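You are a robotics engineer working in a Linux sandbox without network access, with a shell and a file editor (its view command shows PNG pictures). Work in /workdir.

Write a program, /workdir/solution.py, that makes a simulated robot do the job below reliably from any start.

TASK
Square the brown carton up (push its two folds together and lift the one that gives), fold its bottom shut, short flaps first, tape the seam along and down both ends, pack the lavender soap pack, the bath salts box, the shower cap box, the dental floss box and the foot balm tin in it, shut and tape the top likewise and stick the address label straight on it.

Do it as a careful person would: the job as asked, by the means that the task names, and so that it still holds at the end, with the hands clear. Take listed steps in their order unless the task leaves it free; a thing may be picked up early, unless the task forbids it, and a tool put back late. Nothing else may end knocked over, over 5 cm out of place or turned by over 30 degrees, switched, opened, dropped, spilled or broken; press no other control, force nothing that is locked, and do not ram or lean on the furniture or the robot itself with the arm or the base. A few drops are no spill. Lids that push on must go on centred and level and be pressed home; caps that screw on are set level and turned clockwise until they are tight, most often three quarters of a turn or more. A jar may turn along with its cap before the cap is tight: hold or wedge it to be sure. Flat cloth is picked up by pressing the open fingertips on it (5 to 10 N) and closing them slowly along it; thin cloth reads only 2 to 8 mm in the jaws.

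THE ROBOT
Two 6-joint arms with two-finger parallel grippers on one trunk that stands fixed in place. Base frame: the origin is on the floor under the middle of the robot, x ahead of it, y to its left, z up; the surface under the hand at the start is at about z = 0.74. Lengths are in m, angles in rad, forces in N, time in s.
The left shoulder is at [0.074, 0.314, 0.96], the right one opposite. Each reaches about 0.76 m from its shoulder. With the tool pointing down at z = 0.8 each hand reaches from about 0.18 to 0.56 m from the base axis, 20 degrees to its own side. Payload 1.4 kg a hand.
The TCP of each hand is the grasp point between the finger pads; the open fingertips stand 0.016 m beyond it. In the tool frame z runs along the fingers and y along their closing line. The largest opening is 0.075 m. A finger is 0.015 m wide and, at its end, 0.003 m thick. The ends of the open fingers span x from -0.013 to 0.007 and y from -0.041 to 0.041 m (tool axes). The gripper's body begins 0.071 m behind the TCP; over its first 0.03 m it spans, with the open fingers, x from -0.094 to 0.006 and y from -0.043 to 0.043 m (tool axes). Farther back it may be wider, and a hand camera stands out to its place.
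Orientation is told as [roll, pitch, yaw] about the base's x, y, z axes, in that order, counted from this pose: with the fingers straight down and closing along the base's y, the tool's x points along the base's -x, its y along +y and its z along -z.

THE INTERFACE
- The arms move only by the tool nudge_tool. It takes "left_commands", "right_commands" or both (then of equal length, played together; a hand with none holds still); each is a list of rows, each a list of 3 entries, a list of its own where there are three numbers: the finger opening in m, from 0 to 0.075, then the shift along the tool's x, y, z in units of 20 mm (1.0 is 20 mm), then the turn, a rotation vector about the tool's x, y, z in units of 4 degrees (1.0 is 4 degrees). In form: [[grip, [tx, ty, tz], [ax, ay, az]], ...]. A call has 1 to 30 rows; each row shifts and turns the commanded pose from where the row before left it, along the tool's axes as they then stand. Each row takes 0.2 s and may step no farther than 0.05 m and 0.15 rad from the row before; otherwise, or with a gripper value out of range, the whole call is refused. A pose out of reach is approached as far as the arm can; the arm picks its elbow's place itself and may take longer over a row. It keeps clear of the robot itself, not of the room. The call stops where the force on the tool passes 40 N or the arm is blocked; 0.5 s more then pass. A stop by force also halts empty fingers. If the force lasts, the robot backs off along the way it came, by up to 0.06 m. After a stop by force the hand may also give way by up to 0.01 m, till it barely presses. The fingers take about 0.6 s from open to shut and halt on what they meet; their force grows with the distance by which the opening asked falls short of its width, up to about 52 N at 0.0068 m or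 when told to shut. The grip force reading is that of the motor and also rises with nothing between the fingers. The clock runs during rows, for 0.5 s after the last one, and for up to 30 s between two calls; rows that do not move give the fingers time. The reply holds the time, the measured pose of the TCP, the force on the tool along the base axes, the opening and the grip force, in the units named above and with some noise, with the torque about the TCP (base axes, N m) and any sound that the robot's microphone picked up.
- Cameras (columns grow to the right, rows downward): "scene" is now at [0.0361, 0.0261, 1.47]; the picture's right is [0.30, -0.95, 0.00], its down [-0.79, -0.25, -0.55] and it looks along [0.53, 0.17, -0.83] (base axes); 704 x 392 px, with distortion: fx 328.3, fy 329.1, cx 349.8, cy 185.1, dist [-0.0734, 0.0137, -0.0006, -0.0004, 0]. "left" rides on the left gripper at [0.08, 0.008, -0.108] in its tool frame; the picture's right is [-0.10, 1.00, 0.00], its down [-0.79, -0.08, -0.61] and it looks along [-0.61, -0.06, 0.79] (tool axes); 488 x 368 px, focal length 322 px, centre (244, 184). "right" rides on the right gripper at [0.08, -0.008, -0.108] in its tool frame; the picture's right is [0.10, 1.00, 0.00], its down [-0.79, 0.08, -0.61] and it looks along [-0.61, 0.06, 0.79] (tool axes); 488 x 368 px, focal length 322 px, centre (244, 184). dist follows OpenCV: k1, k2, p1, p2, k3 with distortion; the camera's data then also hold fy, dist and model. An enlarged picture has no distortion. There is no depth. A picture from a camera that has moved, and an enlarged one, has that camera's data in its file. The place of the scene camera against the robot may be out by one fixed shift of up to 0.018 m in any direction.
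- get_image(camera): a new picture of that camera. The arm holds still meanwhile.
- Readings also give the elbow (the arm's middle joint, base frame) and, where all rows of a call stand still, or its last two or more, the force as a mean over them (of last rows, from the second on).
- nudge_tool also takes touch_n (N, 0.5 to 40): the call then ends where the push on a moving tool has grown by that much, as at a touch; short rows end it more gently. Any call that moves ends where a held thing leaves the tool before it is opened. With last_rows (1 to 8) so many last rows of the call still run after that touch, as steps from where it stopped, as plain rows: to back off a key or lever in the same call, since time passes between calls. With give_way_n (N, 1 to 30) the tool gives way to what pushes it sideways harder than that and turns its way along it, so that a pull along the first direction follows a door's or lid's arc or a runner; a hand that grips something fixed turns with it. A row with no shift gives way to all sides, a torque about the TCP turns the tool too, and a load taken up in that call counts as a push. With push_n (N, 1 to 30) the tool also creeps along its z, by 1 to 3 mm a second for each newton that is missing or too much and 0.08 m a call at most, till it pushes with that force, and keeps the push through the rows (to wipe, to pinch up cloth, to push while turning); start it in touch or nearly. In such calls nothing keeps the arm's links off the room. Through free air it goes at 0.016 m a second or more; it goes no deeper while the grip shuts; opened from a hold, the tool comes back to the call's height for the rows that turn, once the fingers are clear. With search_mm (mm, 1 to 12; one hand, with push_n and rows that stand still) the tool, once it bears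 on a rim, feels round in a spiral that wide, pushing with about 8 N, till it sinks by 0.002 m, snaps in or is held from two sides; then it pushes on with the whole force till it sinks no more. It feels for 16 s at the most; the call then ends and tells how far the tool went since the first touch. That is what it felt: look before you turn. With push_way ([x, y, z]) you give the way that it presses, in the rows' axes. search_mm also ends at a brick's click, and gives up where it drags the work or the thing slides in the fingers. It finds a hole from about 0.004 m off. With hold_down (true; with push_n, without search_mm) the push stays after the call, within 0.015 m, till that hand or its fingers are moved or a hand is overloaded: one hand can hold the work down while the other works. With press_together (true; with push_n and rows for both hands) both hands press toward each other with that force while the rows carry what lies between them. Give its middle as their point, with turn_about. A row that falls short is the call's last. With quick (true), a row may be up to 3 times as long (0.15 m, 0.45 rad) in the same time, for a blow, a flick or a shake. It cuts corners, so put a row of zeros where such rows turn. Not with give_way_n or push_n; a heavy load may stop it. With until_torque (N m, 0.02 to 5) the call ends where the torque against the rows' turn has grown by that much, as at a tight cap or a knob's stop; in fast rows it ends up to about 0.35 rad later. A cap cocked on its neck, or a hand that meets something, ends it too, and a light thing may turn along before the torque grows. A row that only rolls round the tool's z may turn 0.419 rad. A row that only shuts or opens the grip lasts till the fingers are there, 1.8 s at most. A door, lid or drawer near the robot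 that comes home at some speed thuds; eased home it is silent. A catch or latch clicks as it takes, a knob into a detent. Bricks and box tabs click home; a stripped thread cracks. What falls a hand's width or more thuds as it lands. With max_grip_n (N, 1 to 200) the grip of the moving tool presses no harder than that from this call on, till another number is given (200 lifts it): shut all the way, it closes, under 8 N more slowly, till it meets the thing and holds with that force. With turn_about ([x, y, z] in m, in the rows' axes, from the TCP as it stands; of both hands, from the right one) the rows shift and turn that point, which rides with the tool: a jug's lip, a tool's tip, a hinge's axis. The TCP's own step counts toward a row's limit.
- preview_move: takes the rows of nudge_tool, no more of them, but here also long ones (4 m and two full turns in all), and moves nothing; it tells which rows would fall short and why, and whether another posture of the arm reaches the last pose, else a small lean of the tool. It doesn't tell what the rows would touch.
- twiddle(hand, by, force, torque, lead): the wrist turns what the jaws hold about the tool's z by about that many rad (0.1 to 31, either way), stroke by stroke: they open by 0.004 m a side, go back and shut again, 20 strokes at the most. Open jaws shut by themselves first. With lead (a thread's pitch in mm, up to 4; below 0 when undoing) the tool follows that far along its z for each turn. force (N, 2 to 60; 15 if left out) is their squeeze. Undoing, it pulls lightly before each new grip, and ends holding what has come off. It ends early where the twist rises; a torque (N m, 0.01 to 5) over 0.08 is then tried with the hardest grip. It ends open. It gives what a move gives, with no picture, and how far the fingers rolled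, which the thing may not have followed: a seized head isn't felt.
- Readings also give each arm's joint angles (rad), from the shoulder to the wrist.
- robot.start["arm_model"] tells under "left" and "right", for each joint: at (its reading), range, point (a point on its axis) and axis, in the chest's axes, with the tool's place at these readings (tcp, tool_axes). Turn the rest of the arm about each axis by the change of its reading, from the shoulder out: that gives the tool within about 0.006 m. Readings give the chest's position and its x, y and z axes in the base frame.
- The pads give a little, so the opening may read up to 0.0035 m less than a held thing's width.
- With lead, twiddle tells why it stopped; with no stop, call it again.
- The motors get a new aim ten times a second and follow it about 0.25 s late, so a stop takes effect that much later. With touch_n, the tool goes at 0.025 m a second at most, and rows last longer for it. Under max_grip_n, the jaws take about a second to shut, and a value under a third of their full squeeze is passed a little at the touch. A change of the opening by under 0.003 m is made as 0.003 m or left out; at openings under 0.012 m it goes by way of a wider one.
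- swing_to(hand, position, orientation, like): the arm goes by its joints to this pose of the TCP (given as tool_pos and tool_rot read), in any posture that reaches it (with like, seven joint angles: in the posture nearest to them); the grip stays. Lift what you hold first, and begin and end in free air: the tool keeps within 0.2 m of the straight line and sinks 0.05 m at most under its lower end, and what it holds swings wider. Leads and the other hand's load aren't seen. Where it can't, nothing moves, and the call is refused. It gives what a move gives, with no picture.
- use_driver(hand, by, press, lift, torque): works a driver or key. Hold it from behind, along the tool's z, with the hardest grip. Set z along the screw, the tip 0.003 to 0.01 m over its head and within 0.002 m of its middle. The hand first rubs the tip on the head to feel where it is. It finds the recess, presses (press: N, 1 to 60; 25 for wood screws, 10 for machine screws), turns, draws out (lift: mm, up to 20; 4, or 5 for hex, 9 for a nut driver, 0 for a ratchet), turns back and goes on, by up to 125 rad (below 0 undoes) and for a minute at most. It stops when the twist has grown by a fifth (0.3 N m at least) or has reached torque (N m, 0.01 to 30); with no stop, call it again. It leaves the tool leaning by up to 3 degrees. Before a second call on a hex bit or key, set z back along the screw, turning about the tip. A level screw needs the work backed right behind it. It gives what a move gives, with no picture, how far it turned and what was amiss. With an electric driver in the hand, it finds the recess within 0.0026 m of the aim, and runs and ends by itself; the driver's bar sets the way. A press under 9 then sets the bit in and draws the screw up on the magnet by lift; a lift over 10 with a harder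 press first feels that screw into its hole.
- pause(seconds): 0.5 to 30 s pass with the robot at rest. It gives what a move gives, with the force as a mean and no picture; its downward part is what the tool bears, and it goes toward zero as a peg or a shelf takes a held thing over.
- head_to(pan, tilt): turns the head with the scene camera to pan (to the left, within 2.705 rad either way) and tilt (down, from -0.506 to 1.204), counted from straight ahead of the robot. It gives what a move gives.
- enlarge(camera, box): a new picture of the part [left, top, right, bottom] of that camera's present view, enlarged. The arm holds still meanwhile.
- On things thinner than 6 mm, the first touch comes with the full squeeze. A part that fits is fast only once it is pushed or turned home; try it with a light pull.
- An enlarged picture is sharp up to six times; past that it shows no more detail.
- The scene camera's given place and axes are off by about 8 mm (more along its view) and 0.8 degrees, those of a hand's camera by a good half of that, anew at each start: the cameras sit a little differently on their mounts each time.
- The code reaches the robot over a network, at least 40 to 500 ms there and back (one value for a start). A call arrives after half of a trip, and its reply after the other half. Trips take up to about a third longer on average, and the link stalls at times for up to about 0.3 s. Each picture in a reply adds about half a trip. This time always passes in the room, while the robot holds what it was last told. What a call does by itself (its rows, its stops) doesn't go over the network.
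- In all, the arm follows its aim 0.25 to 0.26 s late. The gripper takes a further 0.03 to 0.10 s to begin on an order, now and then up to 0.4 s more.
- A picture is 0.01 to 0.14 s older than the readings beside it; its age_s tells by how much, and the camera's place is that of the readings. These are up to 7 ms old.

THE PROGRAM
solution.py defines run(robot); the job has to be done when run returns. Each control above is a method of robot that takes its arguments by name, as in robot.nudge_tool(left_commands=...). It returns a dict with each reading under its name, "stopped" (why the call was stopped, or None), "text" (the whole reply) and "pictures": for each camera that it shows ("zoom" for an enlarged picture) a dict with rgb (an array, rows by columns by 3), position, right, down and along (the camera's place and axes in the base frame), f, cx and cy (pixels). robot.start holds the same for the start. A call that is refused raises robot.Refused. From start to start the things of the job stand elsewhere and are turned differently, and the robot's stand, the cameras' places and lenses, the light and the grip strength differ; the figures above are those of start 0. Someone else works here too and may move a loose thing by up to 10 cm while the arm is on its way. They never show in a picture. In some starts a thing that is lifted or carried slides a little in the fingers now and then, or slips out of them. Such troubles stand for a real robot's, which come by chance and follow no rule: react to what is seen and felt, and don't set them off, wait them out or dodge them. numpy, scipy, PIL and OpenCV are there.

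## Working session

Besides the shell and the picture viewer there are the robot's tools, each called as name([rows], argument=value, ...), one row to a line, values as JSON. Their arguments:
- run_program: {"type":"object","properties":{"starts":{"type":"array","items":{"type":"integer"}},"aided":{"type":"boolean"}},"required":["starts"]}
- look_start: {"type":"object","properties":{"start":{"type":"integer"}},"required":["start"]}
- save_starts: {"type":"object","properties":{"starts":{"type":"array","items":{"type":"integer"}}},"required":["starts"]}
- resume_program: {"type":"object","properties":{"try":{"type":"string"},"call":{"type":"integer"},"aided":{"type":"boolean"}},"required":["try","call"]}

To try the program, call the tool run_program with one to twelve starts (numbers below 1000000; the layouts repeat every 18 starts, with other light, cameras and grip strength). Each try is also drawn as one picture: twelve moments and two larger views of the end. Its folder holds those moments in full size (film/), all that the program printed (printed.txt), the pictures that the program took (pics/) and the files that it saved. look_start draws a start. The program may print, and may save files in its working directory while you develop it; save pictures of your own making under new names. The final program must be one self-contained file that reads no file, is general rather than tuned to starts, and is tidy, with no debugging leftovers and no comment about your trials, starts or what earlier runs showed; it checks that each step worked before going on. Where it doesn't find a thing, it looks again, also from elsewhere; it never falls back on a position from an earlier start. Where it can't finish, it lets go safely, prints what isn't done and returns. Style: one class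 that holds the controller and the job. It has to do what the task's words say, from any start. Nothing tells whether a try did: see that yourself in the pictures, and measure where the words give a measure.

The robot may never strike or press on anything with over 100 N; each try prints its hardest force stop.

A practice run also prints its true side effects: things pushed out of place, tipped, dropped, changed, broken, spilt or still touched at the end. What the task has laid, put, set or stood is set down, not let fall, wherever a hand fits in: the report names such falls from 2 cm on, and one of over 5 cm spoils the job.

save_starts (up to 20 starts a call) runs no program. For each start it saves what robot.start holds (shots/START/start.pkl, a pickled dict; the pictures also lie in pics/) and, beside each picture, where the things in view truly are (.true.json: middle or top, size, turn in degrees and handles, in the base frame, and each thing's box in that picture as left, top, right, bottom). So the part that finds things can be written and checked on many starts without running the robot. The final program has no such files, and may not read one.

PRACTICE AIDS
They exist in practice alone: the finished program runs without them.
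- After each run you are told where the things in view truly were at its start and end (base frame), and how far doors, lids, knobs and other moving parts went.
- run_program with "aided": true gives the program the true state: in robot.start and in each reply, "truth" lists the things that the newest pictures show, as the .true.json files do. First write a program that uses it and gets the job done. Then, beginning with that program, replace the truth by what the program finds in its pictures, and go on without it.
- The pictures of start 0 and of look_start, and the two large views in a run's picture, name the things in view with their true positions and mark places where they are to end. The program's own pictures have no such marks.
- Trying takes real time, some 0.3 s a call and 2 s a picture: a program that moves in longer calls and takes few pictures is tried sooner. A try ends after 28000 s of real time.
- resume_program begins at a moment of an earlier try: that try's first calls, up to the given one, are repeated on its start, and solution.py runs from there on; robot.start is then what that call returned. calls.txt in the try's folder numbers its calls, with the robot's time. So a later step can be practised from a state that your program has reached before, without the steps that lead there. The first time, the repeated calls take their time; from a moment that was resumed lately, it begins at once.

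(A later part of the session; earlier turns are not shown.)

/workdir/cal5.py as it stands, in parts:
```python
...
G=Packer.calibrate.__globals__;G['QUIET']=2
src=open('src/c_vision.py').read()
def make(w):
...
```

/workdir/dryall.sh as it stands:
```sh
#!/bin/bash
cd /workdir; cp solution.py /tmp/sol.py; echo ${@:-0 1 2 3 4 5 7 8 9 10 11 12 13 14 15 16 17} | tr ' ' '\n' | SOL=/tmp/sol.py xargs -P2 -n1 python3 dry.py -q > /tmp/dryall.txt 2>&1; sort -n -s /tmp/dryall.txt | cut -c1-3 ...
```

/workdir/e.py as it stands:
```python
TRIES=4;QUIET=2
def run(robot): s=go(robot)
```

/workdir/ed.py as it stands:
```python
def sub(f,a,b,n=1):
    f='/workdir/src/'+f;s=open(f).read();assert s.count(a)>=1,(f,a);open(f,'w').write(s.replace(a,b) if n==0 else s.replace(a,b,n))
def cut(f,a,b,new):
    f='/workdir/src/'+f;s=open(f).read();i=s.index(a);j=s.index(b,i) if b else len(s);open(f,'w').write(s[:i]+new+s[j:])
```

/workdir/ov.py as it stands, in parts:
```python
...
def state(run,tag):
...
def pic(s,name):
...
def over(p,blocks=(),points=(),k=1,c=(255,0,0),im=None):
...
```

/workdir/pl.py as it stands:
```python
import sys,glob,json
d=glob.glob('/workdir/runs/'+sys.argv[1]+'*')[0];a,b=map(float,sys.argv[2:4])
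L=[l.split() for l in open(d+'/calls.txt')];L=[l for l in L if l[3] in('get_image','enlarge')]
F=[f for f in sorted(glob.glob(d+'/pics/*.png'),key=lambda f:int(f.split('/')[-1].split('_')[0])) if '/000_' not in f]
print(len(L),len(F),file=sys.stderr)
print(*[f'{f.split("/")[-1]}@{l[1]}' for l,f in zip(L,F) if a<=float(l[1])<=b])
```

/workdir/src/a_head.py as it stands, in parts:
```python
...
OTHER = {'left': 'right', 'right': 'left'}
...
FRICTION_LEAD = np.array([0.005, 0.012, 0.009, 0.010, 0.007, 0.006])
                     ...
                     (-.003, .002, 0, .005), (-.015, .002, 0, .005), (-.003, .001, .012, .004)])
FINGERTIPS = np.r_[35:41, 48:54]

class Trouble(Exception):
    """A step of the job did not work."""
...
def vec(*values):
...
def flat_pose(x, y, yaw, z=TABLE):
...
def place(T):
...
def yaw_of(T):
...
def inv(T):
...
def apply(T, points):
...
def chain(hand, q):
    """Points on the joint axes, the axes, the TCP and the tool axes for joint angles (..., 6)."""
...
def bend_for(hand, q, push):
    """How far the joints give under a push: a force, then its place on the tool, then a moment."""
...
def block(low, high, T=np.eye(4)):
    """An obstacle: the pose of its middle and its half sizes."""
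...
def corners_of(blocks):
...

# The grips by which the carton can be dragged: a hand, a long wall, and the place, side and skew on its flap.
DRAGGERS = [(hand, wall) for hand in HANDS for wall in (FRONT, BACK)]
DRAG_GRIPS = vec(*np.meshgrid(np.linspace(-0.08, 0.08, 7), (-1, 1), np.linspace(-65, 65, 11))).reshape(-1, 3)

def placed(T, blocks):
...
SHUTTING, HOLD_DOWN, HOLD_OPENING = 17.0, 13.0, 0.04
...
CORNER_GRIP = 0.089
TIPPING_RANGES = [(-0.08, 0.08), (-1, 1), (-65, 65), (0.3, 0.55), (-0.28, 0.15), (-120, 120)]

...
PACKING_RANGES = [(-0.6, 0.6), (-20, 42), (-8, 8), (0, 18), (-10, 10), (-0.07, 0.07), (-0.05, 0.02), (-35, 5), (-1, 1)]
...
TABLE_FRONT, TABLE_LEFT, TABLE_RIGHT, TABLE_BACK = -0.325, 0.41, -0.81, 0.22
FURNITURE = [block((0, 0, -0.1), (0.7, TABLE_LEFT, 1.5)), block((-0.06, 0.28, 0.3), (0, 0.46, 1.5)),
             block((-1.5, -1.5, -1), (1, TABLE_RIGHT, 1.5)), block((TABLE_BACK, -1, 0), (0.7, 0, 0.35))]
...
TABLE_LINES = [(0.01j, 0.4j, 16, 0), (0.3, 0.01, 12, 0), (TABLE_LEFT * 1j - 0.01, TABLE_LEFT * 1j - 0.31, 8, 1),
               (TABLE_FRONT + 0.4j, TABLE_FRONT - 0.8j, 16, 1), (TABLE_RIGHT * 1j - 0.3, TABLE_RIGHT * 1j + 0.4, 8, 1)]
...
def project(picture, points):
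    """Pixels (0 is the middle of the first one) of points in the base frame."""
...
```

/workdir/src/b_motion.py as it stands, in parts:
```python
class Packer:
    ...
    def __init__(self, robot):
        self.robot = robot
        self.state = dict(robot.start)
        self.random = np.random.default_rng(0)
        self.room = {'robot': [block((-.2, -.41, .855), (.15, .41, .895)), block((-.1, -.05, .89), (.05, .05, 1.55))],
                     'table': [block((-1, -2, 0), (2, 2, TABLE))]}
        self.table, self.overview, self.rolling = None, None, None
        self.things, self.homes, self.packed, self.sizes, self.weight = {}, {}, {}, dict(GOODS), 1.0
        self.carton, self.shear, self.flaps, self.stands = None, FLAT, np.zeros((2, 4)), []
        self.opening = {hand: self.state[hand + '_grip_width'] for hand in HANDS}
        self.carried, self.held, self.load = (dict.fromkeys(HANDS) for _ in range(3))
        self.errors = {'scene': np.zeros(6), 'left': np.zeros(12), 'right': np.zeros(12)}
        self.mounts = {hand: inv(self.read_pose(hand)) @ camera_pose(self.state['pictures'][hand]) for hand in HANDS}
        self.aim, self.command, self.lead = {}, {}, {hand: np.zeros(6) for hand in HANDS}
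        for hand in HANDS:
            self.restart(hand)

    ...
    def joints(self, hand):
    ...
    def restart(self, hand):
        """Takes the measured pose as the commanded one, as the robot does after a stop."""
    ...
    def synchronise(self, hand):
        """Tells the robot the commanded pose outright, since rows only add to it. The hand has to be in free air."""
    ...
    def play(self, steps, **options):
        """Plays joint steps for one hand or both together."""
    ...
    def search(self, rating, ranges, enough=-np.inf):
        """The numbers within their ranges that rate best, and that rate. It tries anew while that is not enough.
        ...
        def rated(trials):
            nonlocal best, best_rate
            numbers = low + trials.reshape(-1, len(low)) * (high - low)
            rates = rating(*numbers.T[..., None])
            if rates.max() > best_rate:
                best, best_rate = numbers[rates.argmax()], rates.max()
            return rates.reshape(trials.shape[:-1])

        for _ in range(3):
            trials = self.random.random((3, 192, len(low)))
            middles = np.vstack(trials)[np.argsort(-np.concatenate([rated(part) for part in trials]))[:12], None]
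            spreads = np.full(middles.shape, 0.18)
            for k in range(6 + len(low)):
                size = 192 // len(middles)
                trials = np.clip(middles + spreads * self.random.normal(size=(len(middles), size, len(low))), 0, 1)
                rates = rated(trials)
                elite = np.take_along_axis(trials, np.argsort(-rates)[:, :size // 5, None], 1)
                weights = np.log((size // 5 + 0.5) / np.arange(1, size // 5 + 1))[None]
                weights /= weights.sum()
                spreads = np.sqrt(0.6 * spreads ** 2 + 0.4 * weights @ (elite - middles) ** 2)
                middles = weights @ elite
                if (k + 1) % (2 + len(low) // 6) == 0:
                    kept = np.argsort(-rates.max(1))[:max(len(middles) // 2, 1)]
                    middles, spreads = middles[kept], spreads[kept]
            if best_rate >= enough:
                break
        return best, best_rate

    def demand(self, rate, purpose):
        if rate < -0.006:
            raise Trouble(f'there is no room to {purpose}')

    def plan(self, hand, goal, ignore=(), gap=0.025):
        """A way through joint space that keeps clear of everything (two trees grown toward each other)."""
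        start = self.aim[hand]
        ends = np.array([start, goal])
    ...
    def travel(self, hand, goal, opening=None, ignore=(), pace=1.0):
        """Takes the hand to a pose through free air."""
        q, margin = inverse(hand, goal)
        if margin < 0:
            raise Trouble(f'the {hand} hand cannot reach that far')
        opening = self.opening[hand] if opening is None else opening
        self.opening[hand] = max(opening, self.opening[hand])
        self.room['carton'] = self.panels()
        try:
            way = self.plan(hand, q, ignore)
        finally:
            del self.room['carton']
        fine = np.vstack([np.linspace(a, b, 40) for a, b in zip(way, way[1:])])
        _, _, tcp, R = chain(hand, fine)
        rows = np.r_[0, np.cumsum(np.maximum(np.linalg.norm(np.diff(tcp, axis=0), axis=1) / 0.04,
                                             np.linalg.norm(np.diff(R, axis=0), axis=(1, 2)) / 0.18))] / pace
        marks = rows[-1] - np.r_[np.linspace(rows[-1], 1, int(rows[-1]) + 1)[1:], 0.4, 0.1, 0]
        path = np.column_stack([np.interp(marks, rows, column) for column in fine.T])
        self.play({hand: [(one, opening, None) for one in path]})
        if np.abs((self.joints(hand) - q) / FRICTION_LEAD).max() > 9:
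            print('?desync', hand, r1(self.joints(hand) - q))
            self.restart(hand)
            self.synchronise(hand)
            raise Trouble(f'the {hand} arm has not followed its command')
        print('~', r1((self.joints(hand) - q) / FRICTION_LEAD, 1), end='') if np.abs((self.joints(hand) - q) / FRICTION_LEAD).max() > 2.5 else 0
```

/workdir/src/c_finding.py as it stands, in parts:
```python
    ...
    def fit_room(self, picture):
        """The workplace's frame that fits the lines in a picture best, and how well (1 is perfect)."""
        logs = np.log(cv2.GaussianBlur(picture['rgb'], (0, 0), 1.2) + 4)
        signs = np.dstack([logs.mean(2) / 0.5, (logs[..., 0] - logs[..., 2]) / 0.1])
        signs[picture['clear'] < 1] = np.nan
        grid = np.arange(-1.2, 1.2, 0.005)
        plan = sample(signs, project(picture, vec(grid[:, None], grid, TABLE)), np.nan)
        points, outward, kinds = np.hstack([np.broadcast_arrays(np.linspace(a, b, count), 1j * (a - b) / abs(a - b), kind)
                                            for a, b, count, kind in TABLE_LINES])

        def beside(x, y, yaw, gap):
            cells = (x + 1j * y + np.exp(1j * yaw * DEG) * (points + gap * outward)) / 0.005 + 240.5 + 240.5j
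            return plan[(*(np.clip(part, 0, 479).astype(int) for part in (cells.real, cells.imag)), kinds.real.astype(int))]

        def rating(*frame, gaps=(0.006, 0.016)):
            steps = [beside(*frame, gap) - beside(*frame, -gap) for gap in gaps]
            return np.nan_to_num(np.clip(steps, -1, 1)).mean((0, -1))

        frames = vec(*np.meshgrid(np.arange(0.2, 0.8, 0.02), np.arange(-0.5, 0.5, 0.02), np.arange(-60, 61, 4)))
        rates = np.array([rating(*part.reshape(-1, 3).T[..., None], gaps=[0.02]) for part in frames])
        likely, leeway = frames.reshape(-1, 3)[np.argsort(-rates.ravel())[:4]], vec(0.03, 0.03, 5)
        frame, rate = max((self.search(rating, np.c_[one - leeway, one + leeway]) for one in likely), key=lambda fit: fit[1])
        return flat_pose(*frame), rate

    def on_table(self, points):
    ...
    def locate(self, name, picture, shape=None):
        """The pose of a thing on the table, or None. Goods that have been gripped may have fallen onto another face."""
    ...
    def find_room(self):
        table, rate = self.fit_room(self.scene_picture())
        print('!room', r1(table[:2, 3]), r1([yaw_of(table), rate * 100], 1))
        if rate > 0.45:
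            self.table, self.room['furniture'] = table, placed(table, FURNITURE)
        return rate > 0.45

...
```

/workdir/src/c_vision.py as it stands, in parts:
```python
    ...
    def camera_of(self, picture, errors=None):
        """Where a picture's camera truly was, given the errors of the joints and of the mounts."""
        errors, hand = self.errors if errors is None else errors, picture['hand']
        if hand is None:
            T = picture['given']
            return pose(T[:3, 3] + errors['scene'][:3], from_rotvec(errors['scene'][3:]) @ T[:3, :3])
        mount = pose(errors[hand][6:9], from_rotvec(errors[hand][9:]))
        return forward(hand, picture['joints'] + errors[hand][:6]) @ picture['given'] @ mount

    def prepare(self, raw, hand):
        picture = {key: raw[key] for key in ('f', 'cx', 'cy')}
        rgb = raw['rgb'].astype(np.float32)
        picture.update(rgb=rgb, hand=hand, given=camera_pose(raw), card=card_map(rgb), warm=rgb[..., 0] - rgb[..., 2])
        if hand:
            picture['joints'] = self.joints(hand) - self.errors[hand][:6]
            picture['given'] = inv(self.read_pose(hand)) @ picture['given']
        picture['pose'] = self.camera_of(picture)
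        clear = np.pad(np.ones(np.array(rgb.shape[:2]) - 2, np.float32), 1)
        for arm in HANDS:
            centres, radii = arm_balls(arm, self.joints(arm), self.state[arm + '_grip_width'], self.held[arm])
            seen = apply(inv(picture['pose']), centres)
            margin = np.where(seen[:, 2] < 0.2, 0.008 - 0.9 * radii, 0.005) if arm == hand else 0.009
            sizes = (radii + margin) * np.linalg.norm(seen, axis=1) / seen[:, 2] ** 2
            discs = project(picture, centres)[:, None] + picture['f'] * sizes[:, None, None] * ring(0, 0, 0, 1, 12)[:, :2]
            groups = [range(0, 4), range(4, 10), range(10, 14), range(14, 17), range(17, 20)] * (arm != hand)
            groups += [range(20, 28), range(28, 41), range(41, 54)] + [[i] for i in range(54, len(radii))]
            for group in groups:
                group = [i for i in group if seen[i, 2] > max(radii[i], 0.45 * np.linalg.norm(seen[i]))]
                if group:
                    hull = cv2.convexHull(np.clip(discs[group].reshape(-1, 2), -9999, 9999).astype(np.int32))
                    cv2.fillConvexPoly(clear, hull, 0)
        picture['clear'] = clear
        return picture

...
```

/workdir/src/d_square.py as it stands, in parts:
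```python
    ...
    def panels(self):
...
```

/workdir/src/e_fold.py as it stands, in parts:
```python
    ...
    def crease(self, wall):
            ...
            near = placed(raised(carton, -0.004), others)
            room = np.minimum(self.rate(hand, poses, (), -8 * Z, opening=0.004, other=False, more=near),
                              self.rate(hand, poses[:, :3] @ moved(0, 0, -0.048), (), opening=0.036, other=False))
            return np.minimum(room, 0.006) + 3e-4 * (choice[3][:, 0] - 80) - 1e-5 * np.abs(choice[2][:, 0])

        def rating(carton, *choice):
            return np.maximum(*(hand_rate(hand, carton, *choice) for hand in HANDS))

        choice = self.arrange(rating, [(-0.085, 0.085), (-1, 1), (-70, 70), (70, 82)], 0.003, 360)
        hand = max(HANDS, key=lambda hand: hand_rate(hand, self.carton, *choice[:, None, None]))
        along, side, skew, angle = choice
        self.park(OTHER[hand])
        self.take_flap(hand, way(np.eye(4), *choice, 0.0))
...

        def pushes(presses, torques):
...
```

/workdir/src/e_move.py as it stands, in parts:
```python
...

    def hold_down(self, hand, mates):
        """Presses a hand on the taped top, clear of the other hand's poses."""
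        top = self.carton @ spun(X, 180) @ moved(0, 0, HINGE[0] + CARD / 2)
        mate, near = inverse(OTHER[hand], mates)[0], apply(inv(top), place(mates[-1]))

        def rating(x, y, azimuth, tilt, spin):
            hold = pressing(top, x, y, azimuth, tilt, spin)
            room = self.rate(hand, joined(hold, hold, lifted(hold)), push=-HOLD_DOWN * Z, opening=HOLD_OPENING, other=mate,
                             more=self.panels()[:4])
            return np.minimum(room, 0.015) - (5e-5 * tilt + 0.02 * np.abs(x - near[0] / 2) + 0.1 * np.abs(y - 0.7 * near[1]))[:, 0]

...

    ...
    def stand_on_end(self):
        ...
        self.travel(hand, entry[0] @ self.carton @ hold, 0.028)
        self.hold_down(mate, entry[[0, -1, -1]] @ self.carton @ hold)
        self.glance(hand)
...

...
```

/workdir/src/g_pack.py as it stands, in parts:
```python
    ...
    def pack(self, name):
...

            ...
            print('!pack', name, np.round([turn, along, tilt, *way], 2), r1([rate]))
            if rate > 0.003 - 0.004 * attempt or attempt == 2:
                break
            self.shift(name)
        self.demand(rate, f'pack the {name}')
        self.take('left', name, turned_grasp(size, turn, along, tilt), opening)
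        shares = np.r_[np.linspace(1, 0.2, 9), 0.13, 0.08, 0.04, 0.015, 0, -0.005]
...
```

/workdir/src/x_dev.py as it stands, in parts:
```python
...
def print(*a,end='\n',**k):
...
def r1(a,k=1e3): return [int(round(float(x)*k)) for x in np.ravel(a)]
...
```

```bash
cd /workdir && python3 - <<'E'
from ed import *
sub('a_head.py',"DRAG_GRIPS = vec(*np.meshgrid(np.linspace(-0.08, 0.08, 7), (-1, 1), np.linspace(-65, 65, 11))).reshape(-1, 3)","DRAG_GRIPS = vec(*np.meshgrid(np.linspace(-0.08, 0.08, 7), (-1, 1), np.linspace(*SKEWS, 8))).reshape(-1, 3)")
sub('a_head.py',"# The grips by which the carton can be dragged","# How far the hand may lean along a flap before its body meets the flap's edge.\nSKEWS = (-26, 63)\n# The grips by which the carton can be dragged")
sub('a_head.py',"(-1, 1), (-65, 65), (0.3, 0.55)","(-1, 1), SKEWS, (0.3, 0.55)")
sub('e_fold.py',"(-1, 1), (-70, 70), (70, 82)]","(-1, 1), SKEWS, (70, 82)]")
sub('b_motion.py',"block((-.2, -.41, .855), (.15, .41, .895)), block((-.1, -.05, .89), (.05, .05, 1.55))]","PLATE, block((-.1, -.05, .89), (.05, .05, 1.55))]")
sub('a_head.py',"FINGERTIPS = np.r_","FINGERTIPS = np.r_")
sub('a_head.py',"FURNITURE = [","FURNITURE = [")
sub('c_vision.py',"""        picture['clear'] = clear
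""","""        if hand is None:
            cv2.fillConvexPoly(clear, cv2.convexHull(project(picture, corners_of([PLATE])).astype(np.int32)), 0)
        picture['clear'] = clear
""")
cut('b_motion.py',"        self.opening[hand] = max(opening, self.opening[hand])\n",None,'''        for _ in range(3):
            self.opening[hand] = max(opening, self.opening[hand])
            self.room['carton'] = self.panels()
            try:
                way = self.plan(hand, q, ignore)
            finally:
                del self.room['carton']
            fine = np.vstack([np.linspace(a, b, 40) for a, b in zip(way, way[1:])])
            _, _, tcp, R = chain(hand, fine)
            rows = np.r_[0, np.cumsum(np.maximum(np.linalg.norm(np.diff(tcp, axis=0), axis=1) / 0.04,
                                                 np.linalg.norm(np.diff(R, axis=0), axis=(1, 2)) / 0.18))] / pace
            marks = rows[-1] - np.r_[np.linspace(rows[-1], 1, int(rows[-1]) + 1)[1:], 0.4, 0.1, 0]
            path = np.column_stack([np.interp(marks, rows, column) for column in fine.T])
            self.play({hand: [(one, opening, None) for one in path]})
            miss = np.abs((self.joints(hand) - q) / FRICTION_LEAD).max()
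            print('~', r1((self.joints(hand) - q) / FRICTION_LEAD, 1), end='') if miss > 2.5 else 0
            if miss < 9:
                if miss > 3.5:
                    with suppress(self.robot.Refused):
                        self.synchronise(hand)
                    print('~~', r1((self.joints(hand) - q) / FRICTION_LEAD, 1), end='')
                return
            print('?desync', hand, r1(self.joints(hand) - q))
            self.restart(hand)
            self.synchronise(hand)
        raise Trouble(f'the {hand} arm does not follow its command')
''')
sub('e_move.py',"""    def hold_down(self, hand, mates):
        \"\"\"Presses a hand on the taped top, clear of the other hand's poses.\"\"\"""","""    def hold_down(self, hand, mates, push):
        \"\"\"Presses a hand on the taped top, clear of the other hand's poses and ready to bear that hand's push.\"\"\"""")
sub('e_move.py',"""apply(inv(top), place(mates[-1]))
""","""apply(inv(top), place(mates[-1]))
        mate[1] += bend_for(OTHER[hand], mate[1], push)
""")
sub('e_move.py',"push=-HOLD_DOWN * Z, opening=HOLD_OPENING, other=mate,\n                             more","push=-HOLD_DOWN * Z - push, opening=HOLD_OPENING,\n                             other=mate, more")
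sub('e_move.py',"entry[[0, -1, -1]] @ self.carton @ hold)","entry[[0, -1, -1]] @ self.carton @ hold, pushes[-1])")
sub('g_pack.py',"""            if rate > 0.003 - 0.004 * attempt or attempt == 2:
                break
""","""            if rate > 0.003 - 0.004 * attempt or attempt == 2:
                break
            if rate > self.search(partial(self.stowing_rate, self.carton, size, row[name]), PACKING_RANGES)[1] - 0.003:
                break
""")
E
grep -n "^from\|^import" src/a_head.py; grep -n "^def block" -A6 src/a_head.py; grep -n "^FRICTION_LEAD\|^STIFFNESS" src/a_head.py; grep -n "^HANDS" src/a_head.py; grep -n "def flap_grip" -B3 src/a_head.py | head; sed -n 225,247p src/a_head.py
```

```text
1:from contextlib import suppress
3:import cv2
4:import numpy as np
5:from scipy.optimize import least_squares
6:from scipy.sparse.csgraph import dijkstra
7:from scipy.spatial.transform import Rotation
220:def block(low, high, T=np.eye(4)):
221-    """An obstacle: the pose of its middle and its half sizes."""
222-    low, high = vec(*low), vec(*high)
223-    return T @ pose((low + high) / 2), (high - low) / 2
224-
225-
226:def block_distance(obstacle, points):
227-    T, half = (np.asarray(part, np.float32) for part in obstacle)
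228-    turn = np.swapaxes(T[..., :3, :3], -1, -2)
229-    local = turn @ np.swapaxes(np.asarray(points, np.float32), -1, -2) - turn @ T[..., :3, 3:]
230-    x, y, z = (np.abs(local[..., i, :]) - half[i] for i in range(3))
231-    outside = np.sqrt(np.maximum(x, 0) ** 2 + np.maximum(y, 0) ** 2 + np.maximum(z, 0) ** 2)
232-    return outside + np.minimum(np.maximum(np.maximum(x, y), z), 0)
22:STIFFNESS = np.array([80.0, 80.0, 80.0, 10.0, 10.0, 10.0])
23:FRICTION_LEAD = np.array([0.005, 0.012, 0.009, 0.010, 0.007, 0.006])
13:HANDS = tuple(SIDE)
323-    return 0.68 * peak - 9.5
324-
325-
326:def flap_grip(along, depth, side, skew):

def block_distance(obstacle, points):
    T, half = (np.asarray(part, np.float32) for part in obstacle)
    turn = np.swapaxes(T[..., :3, :3], -1, -2)
    local = turn @ np.swapaxes(np.asarray(points, np.float32), -1, -2) - turn @ T[..., :3, 3:]
    x, y, z = (np.abs(local[..., i, :]) - half[i] for i in range(3))
    outside = np.sqrt(np.maximum(x, 0) ** 2 + np.maximum(y, 0) ** 2 + np.maximum(z, 0) ** 2)
    return outside + np.minimum(np.maximum(np.maximum(x, y), z), 0)


CORNERS = np.array([(x, y, z) for x in (-1, 1) for y in (-1, 1) for z in (-1, 1)], float)

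# Carton: inner length and width, card thickness, and for long and short flaps the hinge's distance from the middle.
# Its frame lies in its middle: x along the long walls, z toward the end that is worked on.
# The shear is the angle between the front wall and the left one: 2 degrees when flat, 90 when square.
LENGTH, WIDTH, CARD, FLAP = 0.22, 0.15, 0.0035, 0.076
HINGE, SLOT, FLAT = (0.0503, 0.0461), 0.003, 2.0
OVERBEND, SLIDING = 135.0, 8.0
TOUCH, FOLD_FORCE, FOLD_OPENING, GRIP_DEPTH = 0.057, 3.7, 0.062, 0.027
FOLDING_RANGES = [(52, 65), (12, 32)] * 2
FRONT, RIGHT, BACK, LEFT = range(4)
UPPER, LOWER = range(2)
```

```bash
cd /workdir && python3 - <<'E'
from ed import *
sub('a_head.py',"from contextlib import suppress\n","from contextlib import suppress\nfrom functools import partial\n")
sub('a_head.py',"for z in (-1, 1)], float)\n","for z in (-1, 1)], float)\n# The robot's own trunk: the plate that bears the arms, and the head's mast.\nPLATE, MAST = block((-0.2, -0.414, 0.851), (0.154, 0.414, 0.899)), block((-0.1, -0.05, 0.89), (0.05, 0.05, 1.55))\n")
sub('b_motion.py',"""{'robot': [PLATE, block((-.1, -.05, .89), (.05, .05, 1.55))],
                     'table'""","{'robot': [PLATE, MAST], 'table'")
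E
./mk.sh e.py; cat pv.py | head -20; cat > m10.py <<'E'
from ov import *
s=state('098_start0','s1');s.dir='/workdir/runs/098_start2';s.errors={'scene':np.zeros(6),'left':np.zeros(12),'right':np.zeros(12)}
for n in('008_zoom','011_zoom'):
    p=pic(s,n);T,r=s.fit_room(p);print(r1(T[:2,3]),yaw_of(T),r)
    s.table=T;s.room['furniture']=placed(T,FURNITURE);C=s.locate('carton',p);print(C is not None and (r1(C[:2,3]),yaw_of(C)),s.misfit)
cv2.imwrite('v/a.png',over(p,s.room['furniture'][:0],apply(T,[(z.real,z.imag,0) for a,b,n,k in TABLE_LINES for z in np.linspace(a,b,n)]))[...,::-1])
E
python3 m10.py
```

```text
from t import *
def truth(i,cam='scene'):
    t=json.load(open(glob.glob(f'/workdir/shots/{i}/pics/*{cam}.true.json')[0]))
    if isinstance(t,dict): t=[v for v in t.values() if isinstance(v,list)][0]
    return {x['name']:x for x in t}
def first(i):
    s=Packer(Fake(i));raw=dict(s.state['pictures']['scene'])
    K=np.array([[raw['f'],0,raw['cx']-.5],[0,raw['fy'],raw['cy']-.5],[0,0,1]]);N=K.copy();N[1,1]=raw['f']
    raw['rgb']=cv2.undistort(raw['rgb'],K,np.array(raw['dist']),None,N)
    return s,s.prepare(raw,None)
def sheet(tiles,cols,f='/workdir/v/a.png'):
    h=max(t.shape[0] for t in tiles);w=max(t.shape[1] for t in tiles)
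    tiles=[np.pad(t,((0,h-t.shape[0]),(0,w-t.shape[1]),(0,0))) for t in tiles];tiles+=[tiles[0]*0]*(-len(tiles)%cols)
    Image.fromarray(np.vstack([np.hstack(tiles[k:k+cols]) for k in range(0,len(tiles),cols)]).astype(np.uint8)).save(f)
[503, 242] -0.030820682940071887 0.4603229
([279, 0], np.float64(-94.0)) 0.021464459341430483
[502, 248] -0.10086328922311028 0.47754765
([278, 1], np.float64(-94.0)) 0.019373769866028075
```

View /workdir/v/a.png

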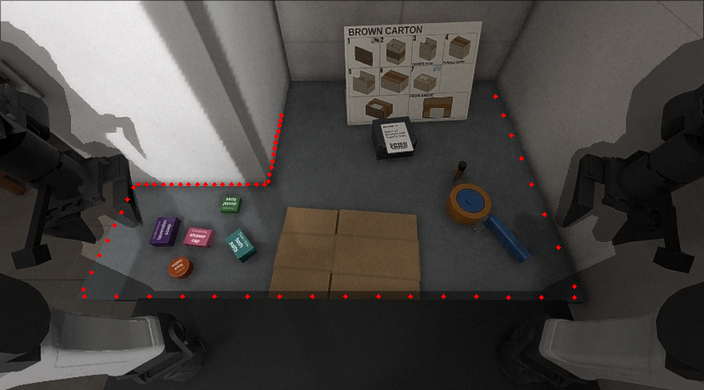

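```bash
cd /workdir && python3 - <<'E'
from ed import *
sub('c_finding.py',"""        return flat_pose(*frame), rate
""","""        return flat_pose(*frame), rate / max(np.isfinite(beside(*frame, 0.016) - beside(*frame, -0.016)).mean(), 0.65)
""")
sub('c_finding.py',"rate > 0.45","rate > 0.55",0)
E
./mk.sh e.py; python3 m10.py; time ./dryall.sh 0 2 3 5 9 13 | cut -c1-260
```

```text
[503, 242] -0.030820682940071887 0.7081891
([279, 0], np.float64(-94.0)) 0.021464459341430483
[502, 248] -0.10086328922311028 0.7346887
([278, 1], np.float64(-94.0)) 0.019373769866028075
0 calls 444 cpu 107 drags 11 gaps 0 
2 calls 443 cpu 104 drags 9 gaps 1 
3 calls 427 cpu 116 drags 9 gaps 3 
5 calls 440 cpu 102 drags 9 gaps 0 
9 calls 459 cpu 114 drags 10 gaps 4 
13 calls 456 cpu 111 drags 11 gaps 0 
real	5m35.719s
user	10m57.576s
sys	0m0.806s
```

```bash
cd /workdir; cat e.py; ./mk.sh e.py; cp solution.py keep_099.py
```

```text
TRIES=4;QUIET=2
def run(robot): s=go(robot)
```

run_program(starts=[2,4,5,7,8,9,10,11,12,13,14,15], aided=true)

```text
start 2: the program ran to its end; ended at 1551 s after 795 calls; force stops 0; side effects: pc carton back top is still touched; pc gun is still touched; picture: runs/099_start2/film.png
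truly, at the start (base frame, m): brown carton middle [0.298, 0.084, 0.742], turned -95.0 degrees; lavender soap pack middle [0.351, 0.502, 0.754], turned 3.0 degrees; brown carton inside top [0.253, 0.088, 0.818], turned -95.0 degrees; bath salts box middle [0.31, 0.286, 0.759], turned -138.0 degrees; shower cap box middle [0.334, 0.407, 0.751], turned -97.0 degrees; dental floss box middle [0.434, 0.345, 0.75], turned 90.0 degrees; foot balm tin middle [0.254, 0.429, 0.752], turned 131.0 degrees; brown carton left wall middle [0.3, 0.119, 0.748], turned to 2.0 degrees (shut 90.0, open 0.0); brown carton back wall middle [0.286, -0.065, 0.751], turned to 178.0 degrees (shut 90.0, open 0.0); brown carton front bottom flap middle [0.209, 0.092, 0.742], turned to 0.0 degrees (shut 90.0, open 0.0); brown carton left bottom flap middle [0.216, 0.126, 0.748], turned to 0.0 degrees (shut 90.0, open 0.0); brown carton back bottom flap middle [0.197, -0.058, 0.751], turned to 0.0 degrees (shut 90.0, open 0.0); brown carton front top flap middle [0.386, 0.077, 0.742], turned to 0.0 degrees (shut 90.0, open 0.0); brown carton left top flap middle [0.385, 0.113, 0.748], turned to 0.0 degrees (shut 90.0, open 0.0); brown carton back top flap middle [0.374, -0.072, 0.751], turned to 0.0 degrees (shut 90.0, open 0.0); blue tape gun middle [0.399, -0.349, 0.769], turned 28.0 degrees
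truly, at the end (base frame, m): brown carton middle [0.372, -0.134, 0.792], turned 119.0 degrees; address label middle [0.635, -0.138, 0.815], turned -82.0 degrees; blue tape gun middle [0.349, 0.077, 0.966], turned -61.0 degrees; brown carton back top flap middle [0.474, -0.08, 0.843], turned to 90.3 degrees (shut 90.0, open 0.0); brown carton right top flap middle [0.404, -0.033, 0.839], turned to 90.0 degrees (shut 90.0, open 0.0); brown carton back wall middle [0.507, -0.061, 0.792], turned to 89.6 degrees (shut 90.0, open 0.0); brown carton right wall middle [0.386, 0.001, 0.792], turned to 90.4 degrees (shut 90.0, open 0.0); brown carton front top flap middle [0.405, -0.115, 0.843], turned to 90.2 degrees (shut 90.0, open 0.0); brown carton left top flap middle [0.475, -0.162, 0.839], turned to 90.0 degrees (shut 90.0, open 0.0); label feeder middle [0.661, -0.134, 0.777], turned -82.0 degrees; carton leaflet middle [0.863, -0.191, 0.873], turned -86.0 degrees
truly, parts that move: brown carton left wall turns from 90 (shut) to 0 (open) degrees: 2 at the start, 2 to 135 on the way, 90.4 at the end; brown carton back wall turns from 90 (shut) to 0 (open) degrees: 178 at the start, 45 to 178 on the way, 89.6 at the end; brown carton front bottom flap turns from 90 (shut) to 0 (open) degrees: 0 at the start, -9.3 to 90.3 on the way, 90 at the end; brown carton left bottom flap turns from 90 (shut) to 0 (open) degrees: 0 at the start, -1.3 to 148.4 on the way, 89.7 at the end; brown carton back bottom flap turns from 90 (shut) to 0 (open) degrees: 0 at the start, -85.5 to 90.4 on the way, 90 at the end; brown carton front top flap turns from 90 (shut) to 0 (open) degrees: 0 at the start, -3.5 to 90.3 on the way, 90.2 at the end; brown carton left top flap turns from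 90 (shut) to 0 (open) degrees: 0 at the start, -0.2 to 134.1 on the way, 90 at the end; brown carton back top flap turns from 90 (shut) to 0 (open) degrees: 0 at the start, -2.4 to 90.3 on the way, 90.3 at the end
?still lavender soap pack False 1
? step 8 the lavender soap pack has been moved pack:2197 take:1916
? step 16 the tape gun does not get round the corner tape:2076 run_tape:2110 round_corner:2045
?still gun [-11, -40, 0] 0.0387261666877728
? step 16 the gun has been moved tape:2072 take:1916
? step 16 the tape gun does not get round the corner tape:2076 run_tape:2110 round_corner:2045
?desync right [-481, 155, -200, -210, -88, -411]
? step 16 the tape gun does not get round the corner tape:2076 run_tape:2110 round_corner:2045

start 4: the program ran to its end; ended at 1257 s after 628 calls; force stops 0; side effects: none; picture: runs/099_start4/film.png
truly, at the start (base frame, m): lavender soap pack middle [0.452, 0.09, 0.754], turned 168.0 degrees; brown carton inside top [0.483, -0.123, 0.818], turned -110.0 degrees; bath salts box middle [0.505, 0.294, 0.759], turned 38.0 degrees; shower cap box middle [0.504, 0.202, 0.751], turned -28.0 degrees; dental floss box middle [0.374, 0.248, 0.75], turned -8.0 degrees; foot balm tin middle [0.4, 0.169, 0.752], turned -94.0 degrees; brown carton back bottom flap middle [0.389, -0.248, 0.751], turned to 0.0 degrees (shut 90.0, open 0.0); brown carton front bottom flap middle [0.441, -0.107, 0.742], turned to 0.0 degrees (shut 90.0, open 0.0); brown carton left bottom flap middle [0.457, -0.076, 0.748], turned to 0.0 degrees (shut 90.0, open 0.0); brown carton back wall middle [0.472, -0.279, 0.751], turned to 178.0 degrees (shut 90.0, open 0.0); brown carton left wall middle [0.537, -0.105, 0.748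], turned to 2.0 degrees (shut 90.0, open 0.0); wall lamp plug middle [0.598, 0.462, 1.122], turned -90.0 degrees; brown carton back top flap middle [0.555, -0.31, 0.751], turned to 0.0 degrees (shut 90.0, open 0.0); brown carton front top flap middle [0.608, -0.169, 0.742], turned to 0.0 degrees (shut 90.0, open 0.0); brown carton left top flap middle [0.616, -0.135, 0.748], turned to 0.0 degrees (shut 90.0, open 0.0)
truly, at the end (base frame, m): brown carton middle [0.556, -0.03, 0.792], turned -27.0 degrees; address label middle [0.51, -0.124, 0.845], turned -117.0 degrees; wall lamp plug middle [0.598, 0.462, 1.122], turned -90.0 degrees; brown carton back wall middle [0.487, -0.167, 0.792], turned to 90.0 degrees (shut 90.0, open 0.0); brown carton back top flap middle [0.504, -0.133, 0.843], turned to 90.2 degrees (shut 90.0, open 0.0); brown carton left top flap middle [0.456, -0.066, 0.839], turned to 90.0 degrees (shut 90.0, open 0.0)
truly, parts that move: brown carton back bottom flap turns from 90 (shut) to 0 (open) degrees: 0 at the start, -84.4 to 90.4 on the way, 90 at the end; brown carton front bottom flap turns from 90 (shut) to 0 (open) degrees: 0 at the start, -11.4 to 90.4 on the way, 90 at the end; brown carton left bottom flap turns from 90 (shut) to 0 (open) degrees: 0 at the start, -0.1 to 156.4 on the way, 89.7 at the end; brown carton back wall turns from 90 (shut) to 0 (open) degrees: 178 at the start, 45 to 178 on the way, 90 at the end; brown carton left wall turns from 90 (shut) to 0 (open) degrees: 2 at the start, 2 to 135 on the way, 90 at the end; brown carton back top flap turns from 90 (shut) to 0 (open) degrees: 0 at the start, -1.9 to 90.3 on the way, 90.2 at the end; brown carton front top flap turns from 90 (shut) to 0 (open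) degrees: 0 at the start, -1.6 to 90.3 on the way, 90.3 at the end; brown carton left top flap turns from 90 (shut) to 0 (open) degrees: 0 at the start, -0.3 to 134.4 on the way, 90 at the end
? step 15 the flap is not between the fingers crease:1592 arrange:1657 drag:1742 take_flap:1677
The carton is packed, taped and labelled.

start 5: the program ran to its end; ended at 1410 s after 702 calls; force stops 0; side effects: none; picture: runs/099_start5/film.png
truly, at the start (base frame, m): lavender soap pack middle [0.336, 0.112, 0.754], turned -93.0 degrees; brown carton inside top [0.309, -0.075, 0.818], turned -93.0 degrees; bath salts box middle [0.435, 0.38, 0.759], turned 28.0 degrees; shower cap box middle [0.503, 0.182, 0.751], turned -86.0 degrees; dental floss box middle [0.486, 0.281, 0.75], turned 60.0 degrees; foot balm tin middle [0.368, 0.215, 0.752], turned -22.0 degrees; brown carton front bottom flap middle [0.265, -0.073, 0.742], turned to 0.0 degrees (shut 90.0, open 0.0); brown carton back wall middle [0.345, -0.228, 0.751], turned to 178.0 degrees (shut 90.0, open 0.0); brown carton left wall middle [0.355, -0.043, 0.748], turned to 2.0 degrees (shut 90.0, open 0.0); brown carton left bottom flap middle [0.27, -0.038, 0.748], turned to 0.0 degrees (shut 90.0, open 0.0); brown carton back bottom flap middle [0.257, -0.223, 0.751], turned to 0.0 degrees (shut 90.0, open 0.0); brown carton front top flap middle [0.442, -0.083, 0.742], turned to 0.0 degrees (shut 90.0, open 0.0); brown carton left top flap middle [0.44, -0.047, 0.748], turned to 0.0 degrees (shut 90.0, open 0.0); brown carton back top flap middle [0.434, -0.232, 0.751], turned to 0.0 degrees (shut 90.0, open 0.0); wall lamp plug middle [0.548, 0.512, 1.122], turned -90.0 degrees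; blue tape gun middle [0.504, -0.464, 0.769], turned -10.0 degrees
truly, at the end (base frame, m): brown carton middle [0.395, -0.19, 0.792], turned 132.0 degrees; address label middle [0.434, -0.157, 0.845], turned -137.0 degrees; wall lamp plug middle [0.548, 0.512, 1.122], turned -90.0 degrees; brown carton front top flap middle [0.423, -0.165, 0.843], turned to 90.2 degrees (shut 90.0, open 0.0); blue tape gun middle [0.502, -0.467, 0.769], turned -9.0 degrees; brown carton left top flap middle [0.502, -0.193, 0.839], turned to 89.9 degrees (shut 90.0, open 0.0); brown carton left wall middle [0.527, -0.221, 0.792], turned to 90.0 degrees (shut 90.0, open 0.0); brown carton right top flap middle [0.402, -0.084, 0.839], turned to 89.9 degrees (shut 90.0, open 0.0); brown carton back top flap middle [0.48, -0.112, 0.843], turned to 90.2 degrees (shut 90.0, open 0.0); brown carton right wall middle [0.376, -0.056, 0.792], turned to 90.0 degrees (shut 90.0, open 0.0)
truly, parts that move: brown carton front bottom flap turns from 90 (shut) to 0 (open) degrees: 0 at the start, -14.3 to 90.5 on the way, 90 at the end; brown carton back wall turns from 90 (shut) to 0 (open) degrees: 178 at the start, 45 to 178 on the way, 90 at the end; brown carton left wall turns from 90 (shut) to 0 (open) degrees: 2 at the start, 2 to 135 on the way, 90 at the end; brown carton left bottom flap turns from 90 (shut) to 0 (open) degrees: 0 at the start, -0.2 to 158.2 on the way, 89.7 at the end; brown carton back bottom flap turns from 90 (shut) to 0 (open) degrees: 0 at the start, -85.1 to 90.4 on the way, 90 at the end; brown carton front top flap turns from 90 (shut) to 0 (open) degrees: 0 at the start, -2.3 to 90.3 on the way, 90.2 at the end; brown carton left top flap turns from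 90 (shut) to 0 (open) degrees: 0 at the start, -0.4 to 134.3 on the way, 89.9 at the end; brown carton back top flap turns from 90 (shut) to 0 (open) degrees: 0 at the start, -1.4 to 90.3 on the way, 90.2 at the end
? step 2 the flap is not between the fingers square_up:1487 check_flap:1685
?look again 0.024798466535800184
The carton is packed, taped and labelled.

start 7: the program ran to its end; ended at 1289 s after 641 calls; force stops 0; side effects: none; picture: runs/099_start7/film.png
truly, at the start (base frame, m): brown carton middle [0.426, 0.039, 0.742], turned -92.0 degrees; lavender soap pack middle [0.353, 0.226, 0.754], turned 92.0 degrees; brown carton inside top [0.381, 0.041, 0.818], turned -92.0 degrees; bath salts box middle [0.33, 0.336, 0.759], turned 92.0 degrees; shower cap box middle [0.433, 0.288, 0.751], turned -112.0 degrees; dental floss box middle [0.385, 0.445, 0.75], turned 28.0 degrees; foot balm tin middle [0.248, 0.269, 0.752], turned 164.0 degrees; address label middle [0.635, -0.202, 0.815], turned -69.0 degrees; blue tape gun middle [0.433, -0.408, 0.769], turned -7.0 degrees; brown carton left bottom flap middle [0.342, 0.078, 0.748], turned to 0.0 degrees (shut 90.0, open 0.0); brown carton right bottom flap middle [0.333, -0.142, 0.744], turned to -0.0 degrees (shut 90.0, open 0.0); brown carton left wall middle [0.427, 0.074, 0.748], turned to 2.0 degrees (shut 90.0, open 0.0); brown carton front bottom flap middle [0.337, 0.043, 0.742], turned to 0.0 degrees (shut 90.0, open 0.0); brown carton right wall middle [0.418, -0.146, 0.744], turned to 2.0 degrees (shut 90.0, open 0.0); brown carton back bottom flap middle [0.331, -0.107, 0.751], turned to 0.0 degrees (shut 90.0, open 0.0); brown carton back wall middle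 [0.419, -0.111, 0.751], turned to 178.0 degrees (shut 90.0, open 0.0)
truly, at the end (base frame, m): brown carton middle [0.488, -0.06, 0.792], turned -53.0 degrees; address label middle [0.403, -0.124, 0.845], turned -142.0 degrees; blue tape gun middle [0.432, -0.406, 0.769], turned -4.0 degrees; wall lamp plug middle [0.498, 0.612, 1.122], turned -90.0 degrees; brown carton back wall middle [0.365, -0.151, 0.792], turned to 89.6 degrees (shut 90.0, open 0.0); brown carton back top flap middle [0.395, -0.128, 0.843], turned to 90.2 degrees (shut 90.0, open 0.0); brown carton right top flap middle [0.471, -0.164, 0.839], turned to 90.0 degrees (shut 90.0, open 0.0); brown carton right wall middle [0.493, -0.195, 0.792], turned to 90.4 degrees (shut 90.0, open 0.0); wall lamp cord middle [0.495, 0.546, 1.343]; brown carton front top flap middle [0.458, -0.083, 0.843], turned to 90.3 degrees (shut 90.0, open 0.0); brown carton left top flap middle [0.382, -0.047, 0.839], turned to 90.0 degrees (shut 90.0, open 0.0)
truly, parts that move: brown carton left bottom flap turns from 90 (shut) to 0 (open) degrees: 0 at the start, -0.7 to 149.4 on the way, 89.7 at the end; brown carton right bottom flap turns from 90 (shut) to 0 (open) degrees: -0 at the start, -0 to 149.6 on the way, 89.7 at the end; brown carton left wall turns from 90 (shut) to 0 (open) degrees: 2 at the start, 2 to 135 on the way, 90.4 at the end; brown carton front bottom flap turns from 90 (shut) to 0 (open) degrees: 0 at the start, -9.7 to 90.3 on the way, 90 at the end; brown carton right wall turns from 90 (shut) to 0 (open) degrees: 2 at the start, 2 to 135 on the way, 90.4 at the end; brown carton back bottom flap turns from 90 (shut) to 0 (open) degrees: 0 at the start, -87.2 to 90.3 on the way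, 90 at the end; brown carton back wall turns from 90 (shut) to 0 (open) degrees: 178 at the start, 45 to 178 on the way, 89.6 at the end; brown carton back top flap turns from 90 (shut) to 0 (open) degrees: 0 at the start, -1.5 to 90.3 on the way, 90.2 at the end
The carton is packed, taped and labelled.

start 8: the program ran to its end; ended at 1517 s after 784 calls; force stops 0; side effects: pc gun is still touched; pc soap was dropped, not set down; lavender soap pack was let fall 6 cm into its place; picture: runs/099_start8/film.png
truly, at the start (base frame, m): brown carton middle [0.451, -0.115, 0.742], turned 7.0 degrees; lavender soap pack middle [0.319, 0.248, 0.754], turned -105.0 degrees; brown carton inside top [0.456, -0.159, 0.818], turned 7.0 degrees; bath salts box middle [0.408, 0.332, 0.759], turned -54.0 degrees; shower cap box middle [0.413, 0.115, 0.751], turned 127.0 degrees; dental floss box middle [0.465, 0.225, 0.75], turned -3.0 degrees; foot balm tin middle [0.546, 0.294, 0.752], turned -44.0 degrees; brown carton left wall middle [0.416, -0.119, 0.748], turned to 2.0 degrees (shut 90.0, open 0.0); brown carton left top flap middle [0.405, -0.035, 0.748], turned to 0.0 degrees (shut 90.0, open 0.0); brown carton left bottom flap middle [0.426, -0.204, 0.748], turned to 0.0 degrees (shut 90.0, open 0.0); brown carton front top flap middle [0.44, -0.027, 0.742], turned to 0.0 degrees (shut 90.0, open 0.0); brown carton front bottom flap middle [0.462, -0.203, 0.742], turned to 0.0 degrees (shut 90.0, open 0.0); brown carton back wall middle [0.599, -0.097, 0.751], turned to 178.0 degrees (shut 90.0, open 0.0); brown carton back top flap middle [0.589, -0.008, 0.751], turned to 0.0 degrees (shut 90.0, open 0.0); brown carton back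 bottom flap middle [0.61, -0.185, 0.751], turned to 0.0 degrees (shut 90.0, open 0.0); wall lamp plug middle [0.597, 0.512, 1.122], turned -90.0 degrees
truly, at the end (base frame, m): brown carton middle [0.517, -0.12, 0.792], turned 169.0 degrees; bath salts box middle [0.58, -0.083, 0.766], turned 169.0 degrees; shower cap box middle [0.615, -0.013, 0.758], turned 169.0 degrees; address label middle [0.753, -0.276, 0.815], turned -83.0 degrees; blue tape gun middle [0.228, -0.411, 1.005], turned 152.0 degrees; wall lamp plug middle [0.597, 0.512, 1.122], turned -90.0 degrees; brown carton front top flap middle [0.523, -0.091, 0.867], turned to 50.6 degrees (shut 90.0, open 0.0)
truly, parts that move: brown carton left wall turns from 90 (shut) to 0 (open) degrees: 2 at the start, 2 to 135 on the way, 90 at the end; brown carton left top flap turns from 90 (shut) to 0 (open) degrees: 0 at the start, -1.4 to 134.4 on the way, 87 at the end; brown carton left bottom flap turns from 90 (shut) to 0 (open) degrees: 0 at the start, -0.4 to 145.9 on the way, 89.7 at the end; brown carton front top flap turns from 90 (shut) to 0 (open) degrees: 0 at the start, -3.4 to 90.5 on the way, 50.6 at the end; brown carton front bottom flap turns from 90 (shut) to 0 (open) degrees: 0 at the start, -11.2 to 90.3 on the way, 90 at the end; brown carton back wall turns from 90 (shut) to 0 (open) degrees: 178 at the start, 45 to 178 on the way, 90.1 at the end; brown carton back top flap turns from 90 (shut) to 0 (open) degrees: 0 at the start, -87.3 to 51.1 on the way, -51.1 at the end; brown carton back bottom flap turns from 90 (shut) to 0 (open) degrees: 0 at the start, -87.5 to 90.3 on the way, 90 at the end
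?look again 0.00839818715361946
? step 5 the right hand cannot reach that far crease:1596 take_flap:1673 travel:871
?desync left [7, -35, -22, -14, -69, 5]
?desync left [8, -35, -22, -14, -75, 5]
?desync left [1, -34, -17, -26, -89, 3]
? step 16 the left arm does not follow its command tape:2076 run_tape:2105 travel:898
?look again 0.03327395482989156
?look again 0.07571117456531003
?look again 0.07423050100919948
?look again 0.034973499148677485
?look again 0.08166060123560666
?look again 0.08092759045281497
? step 16 the carton does not stand as it should tape:2080 look_over:1273
?look again 0.08092759045281497
?look again 0.08261775510904797
?look again 0.08082121200838545
?press 0.033707865168539325
?desync right [-2, 2, -4, -38, -18, 63]
?desync right [2, 2, -3, -45, -19, 55]
?look again 0.0317842843867952
?look again 0.08039608385404097
?look again 0.08068228469186545
? step 16 the carton does not stand as it should tape:2073 press_shut:2065 look_over:1273
?look again 0.08068228469186545
?look again 0.08091375438402401
?look again 0.08041251488020966
?press 0.06722689075630252
?desync right [5, 0, -7, -34, -21, 65]
?look again 0.03210115297141103
?look again 0.08126022719613796
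?look again 0.08160709814523233
? step 16 the carton does not stand as it should tape:2073 press_shut:2065 look_over:1273

start 9: the program ran to its end; ended at 376 s after 185 calls; force stops 0; side effects: none; picture: runs/099_start9/film.png
truly, at the start (base frame, m): brown carton middle [0.39, -0.009, 0.742], turned -94.0 degrees; lavender soap pack middle [0.247, 0.201, 0.754], turned -23.0 degrees; brown carton inside top [0.345, -0.005, 0.818], turned -94.0 degrees; bath salts box middle [0.32, 0.286, 0.759], turned 7.0 degrees; shower cap box middle [0.41, 0.227, 0.751], turned -90.0 degrees; dental floss box middle [0.445, 0.325, 0.75], turned 57.0 degrees; foot balm tin middle [0.326, 0.407, 0.752], turned 90.0 degrees; address label middle [0.591, -0.138, 0.815], turned -92.0 degrees; brown carton back bottom flap middle [0.291, -0.152, 0.751], turned to 0.0 degrees (shut 90.0, open 0.0); brown carton back wall middle [0.379, -0.158, 0.751], turned to 178.0 degrees (shut 90.0, open 0.0); brown carton front bottom flap middle [0.301, -0.002, 0.742], turned to 0.0 degrees (shut 90.0, open 0.0); brown carton left bottom flap middle [0.308, 0.032, 0.748], turned to 0.0 degrees (shut 90.0, open 0.0); brown carton left wall middle [0.392, 0.027, 0.748], turned to 2.0 degrees (shut 90.0, open 0.0); brown carton back top flap middle [0.468, -0.164, 0.751], turned to 0.0 degrees (shut 90.0, open 0.0); brown carton front top flap middle [0.478, -0.015, 0.742], turned to 0.0 degrees (shut 90.0, open 0.0); brown carton left top flap middle [0.477, 0.021, 0.748], turned to 0.0 degrees (shut 90.0, open 0.0)
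truly, at the end (base frame, m): lavender soap pack middle [0.247, 0.201, 0.754], turned -23.0 degrees; brown carton inside top [0.368, -0.001, 0.819], turned -84.0 degrees; bath salts box middle [0.32, 0.286, 0.759], turned 7.0 degrees; shower cap box middle [0.41, 0.227, 0.751], turned -90.0 degrees; dental floss box middle [0.445, 0.325, 0.75], turned 57.0 degrees; foot balm tin middle [0.326, 0.407, 0.752], turned 90.0 degrees; address label middle [0.591, -0.138, 0.815], turned -92.0 degrees; brown carton back bottom flap middle [0.341, -0.155, 0.751], turned to 0.5 degrees (shut 90.0, open 0.0); brown carton back wall middle [0.429, -0.145, 0.751], turned to 178.0 degrees (shut 90.0, open 0.0); brown carton back top flap middle [0.517, -0.135, 0.751], turned to -0.0 degrees (shut 90.0, open 0.0); brown carton front bottom flap middle [0.324, -0.006, 0.742], turned to 0.2 degrees (shut 90.0, open 0.0); brown carton left bottom flap middle [0.324, 0.029, 0.748], turned to 0.0 degrees (shut 90.0, open 0.0); brown carton left wall middle [0.408, 0.039, 0.748], turned to 2.0 degrees (shut 90.0, open 0.0); brown carton front top flap middle [0.5, 0.014, 0.742], turned to -0.0 degrees (shut 90.0, open 0.0); blue tape gun middle [0.376, -0.442, 0.769], turned 24.0 degrees; brown carton left top flap middle [0.492, 0.048, 0.748], turned to 0.0 degrees (shut 90.0, open 0.0)
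truly, parts that move: brown carton back bottom flap turns from 90 (shut) to 0 (open) degrees: 0 at the start, -0.9 to 0.6 on the way, 0.5 at the end; brown carton back wall turns from 90 (shut) to 0 (open) degrees: 178 at the start, 178 to 178 on the way, 178 at the end; brown carton front bottom flap turns from 90 (shut) to 0 (open) degrees: 0 at the start, 0 to 0.2 on the way, 0.2 at the end; brown carton left bottom flap turns from 90 (shut) to 0 (open) degrees: 0 at the start, 0 to 0 on the way, 0 at the end; brown carton left wall turns from 90 (shut) to 0 (open) degrees: 2 at the start, 2 to 2 on the way, 2 at the end; brown carton back top flap turns from 90 (shut) to 0 (open) degrees: 0 at the start, 0 to 0 on the way, -0 at the end; brown carton front top flap turns from 90 (shut) to 0 (open) degrees: 0 at the start, 0 to 0 on the way, -0 at the end; brown carton left top flap turns from 90 (shut) to 0 (open) degrees: 0 at the start, 0 to 0 on the way, 0 at the end
? step 2 the flap is not between the fingers square_up:1487 check_flap:1685
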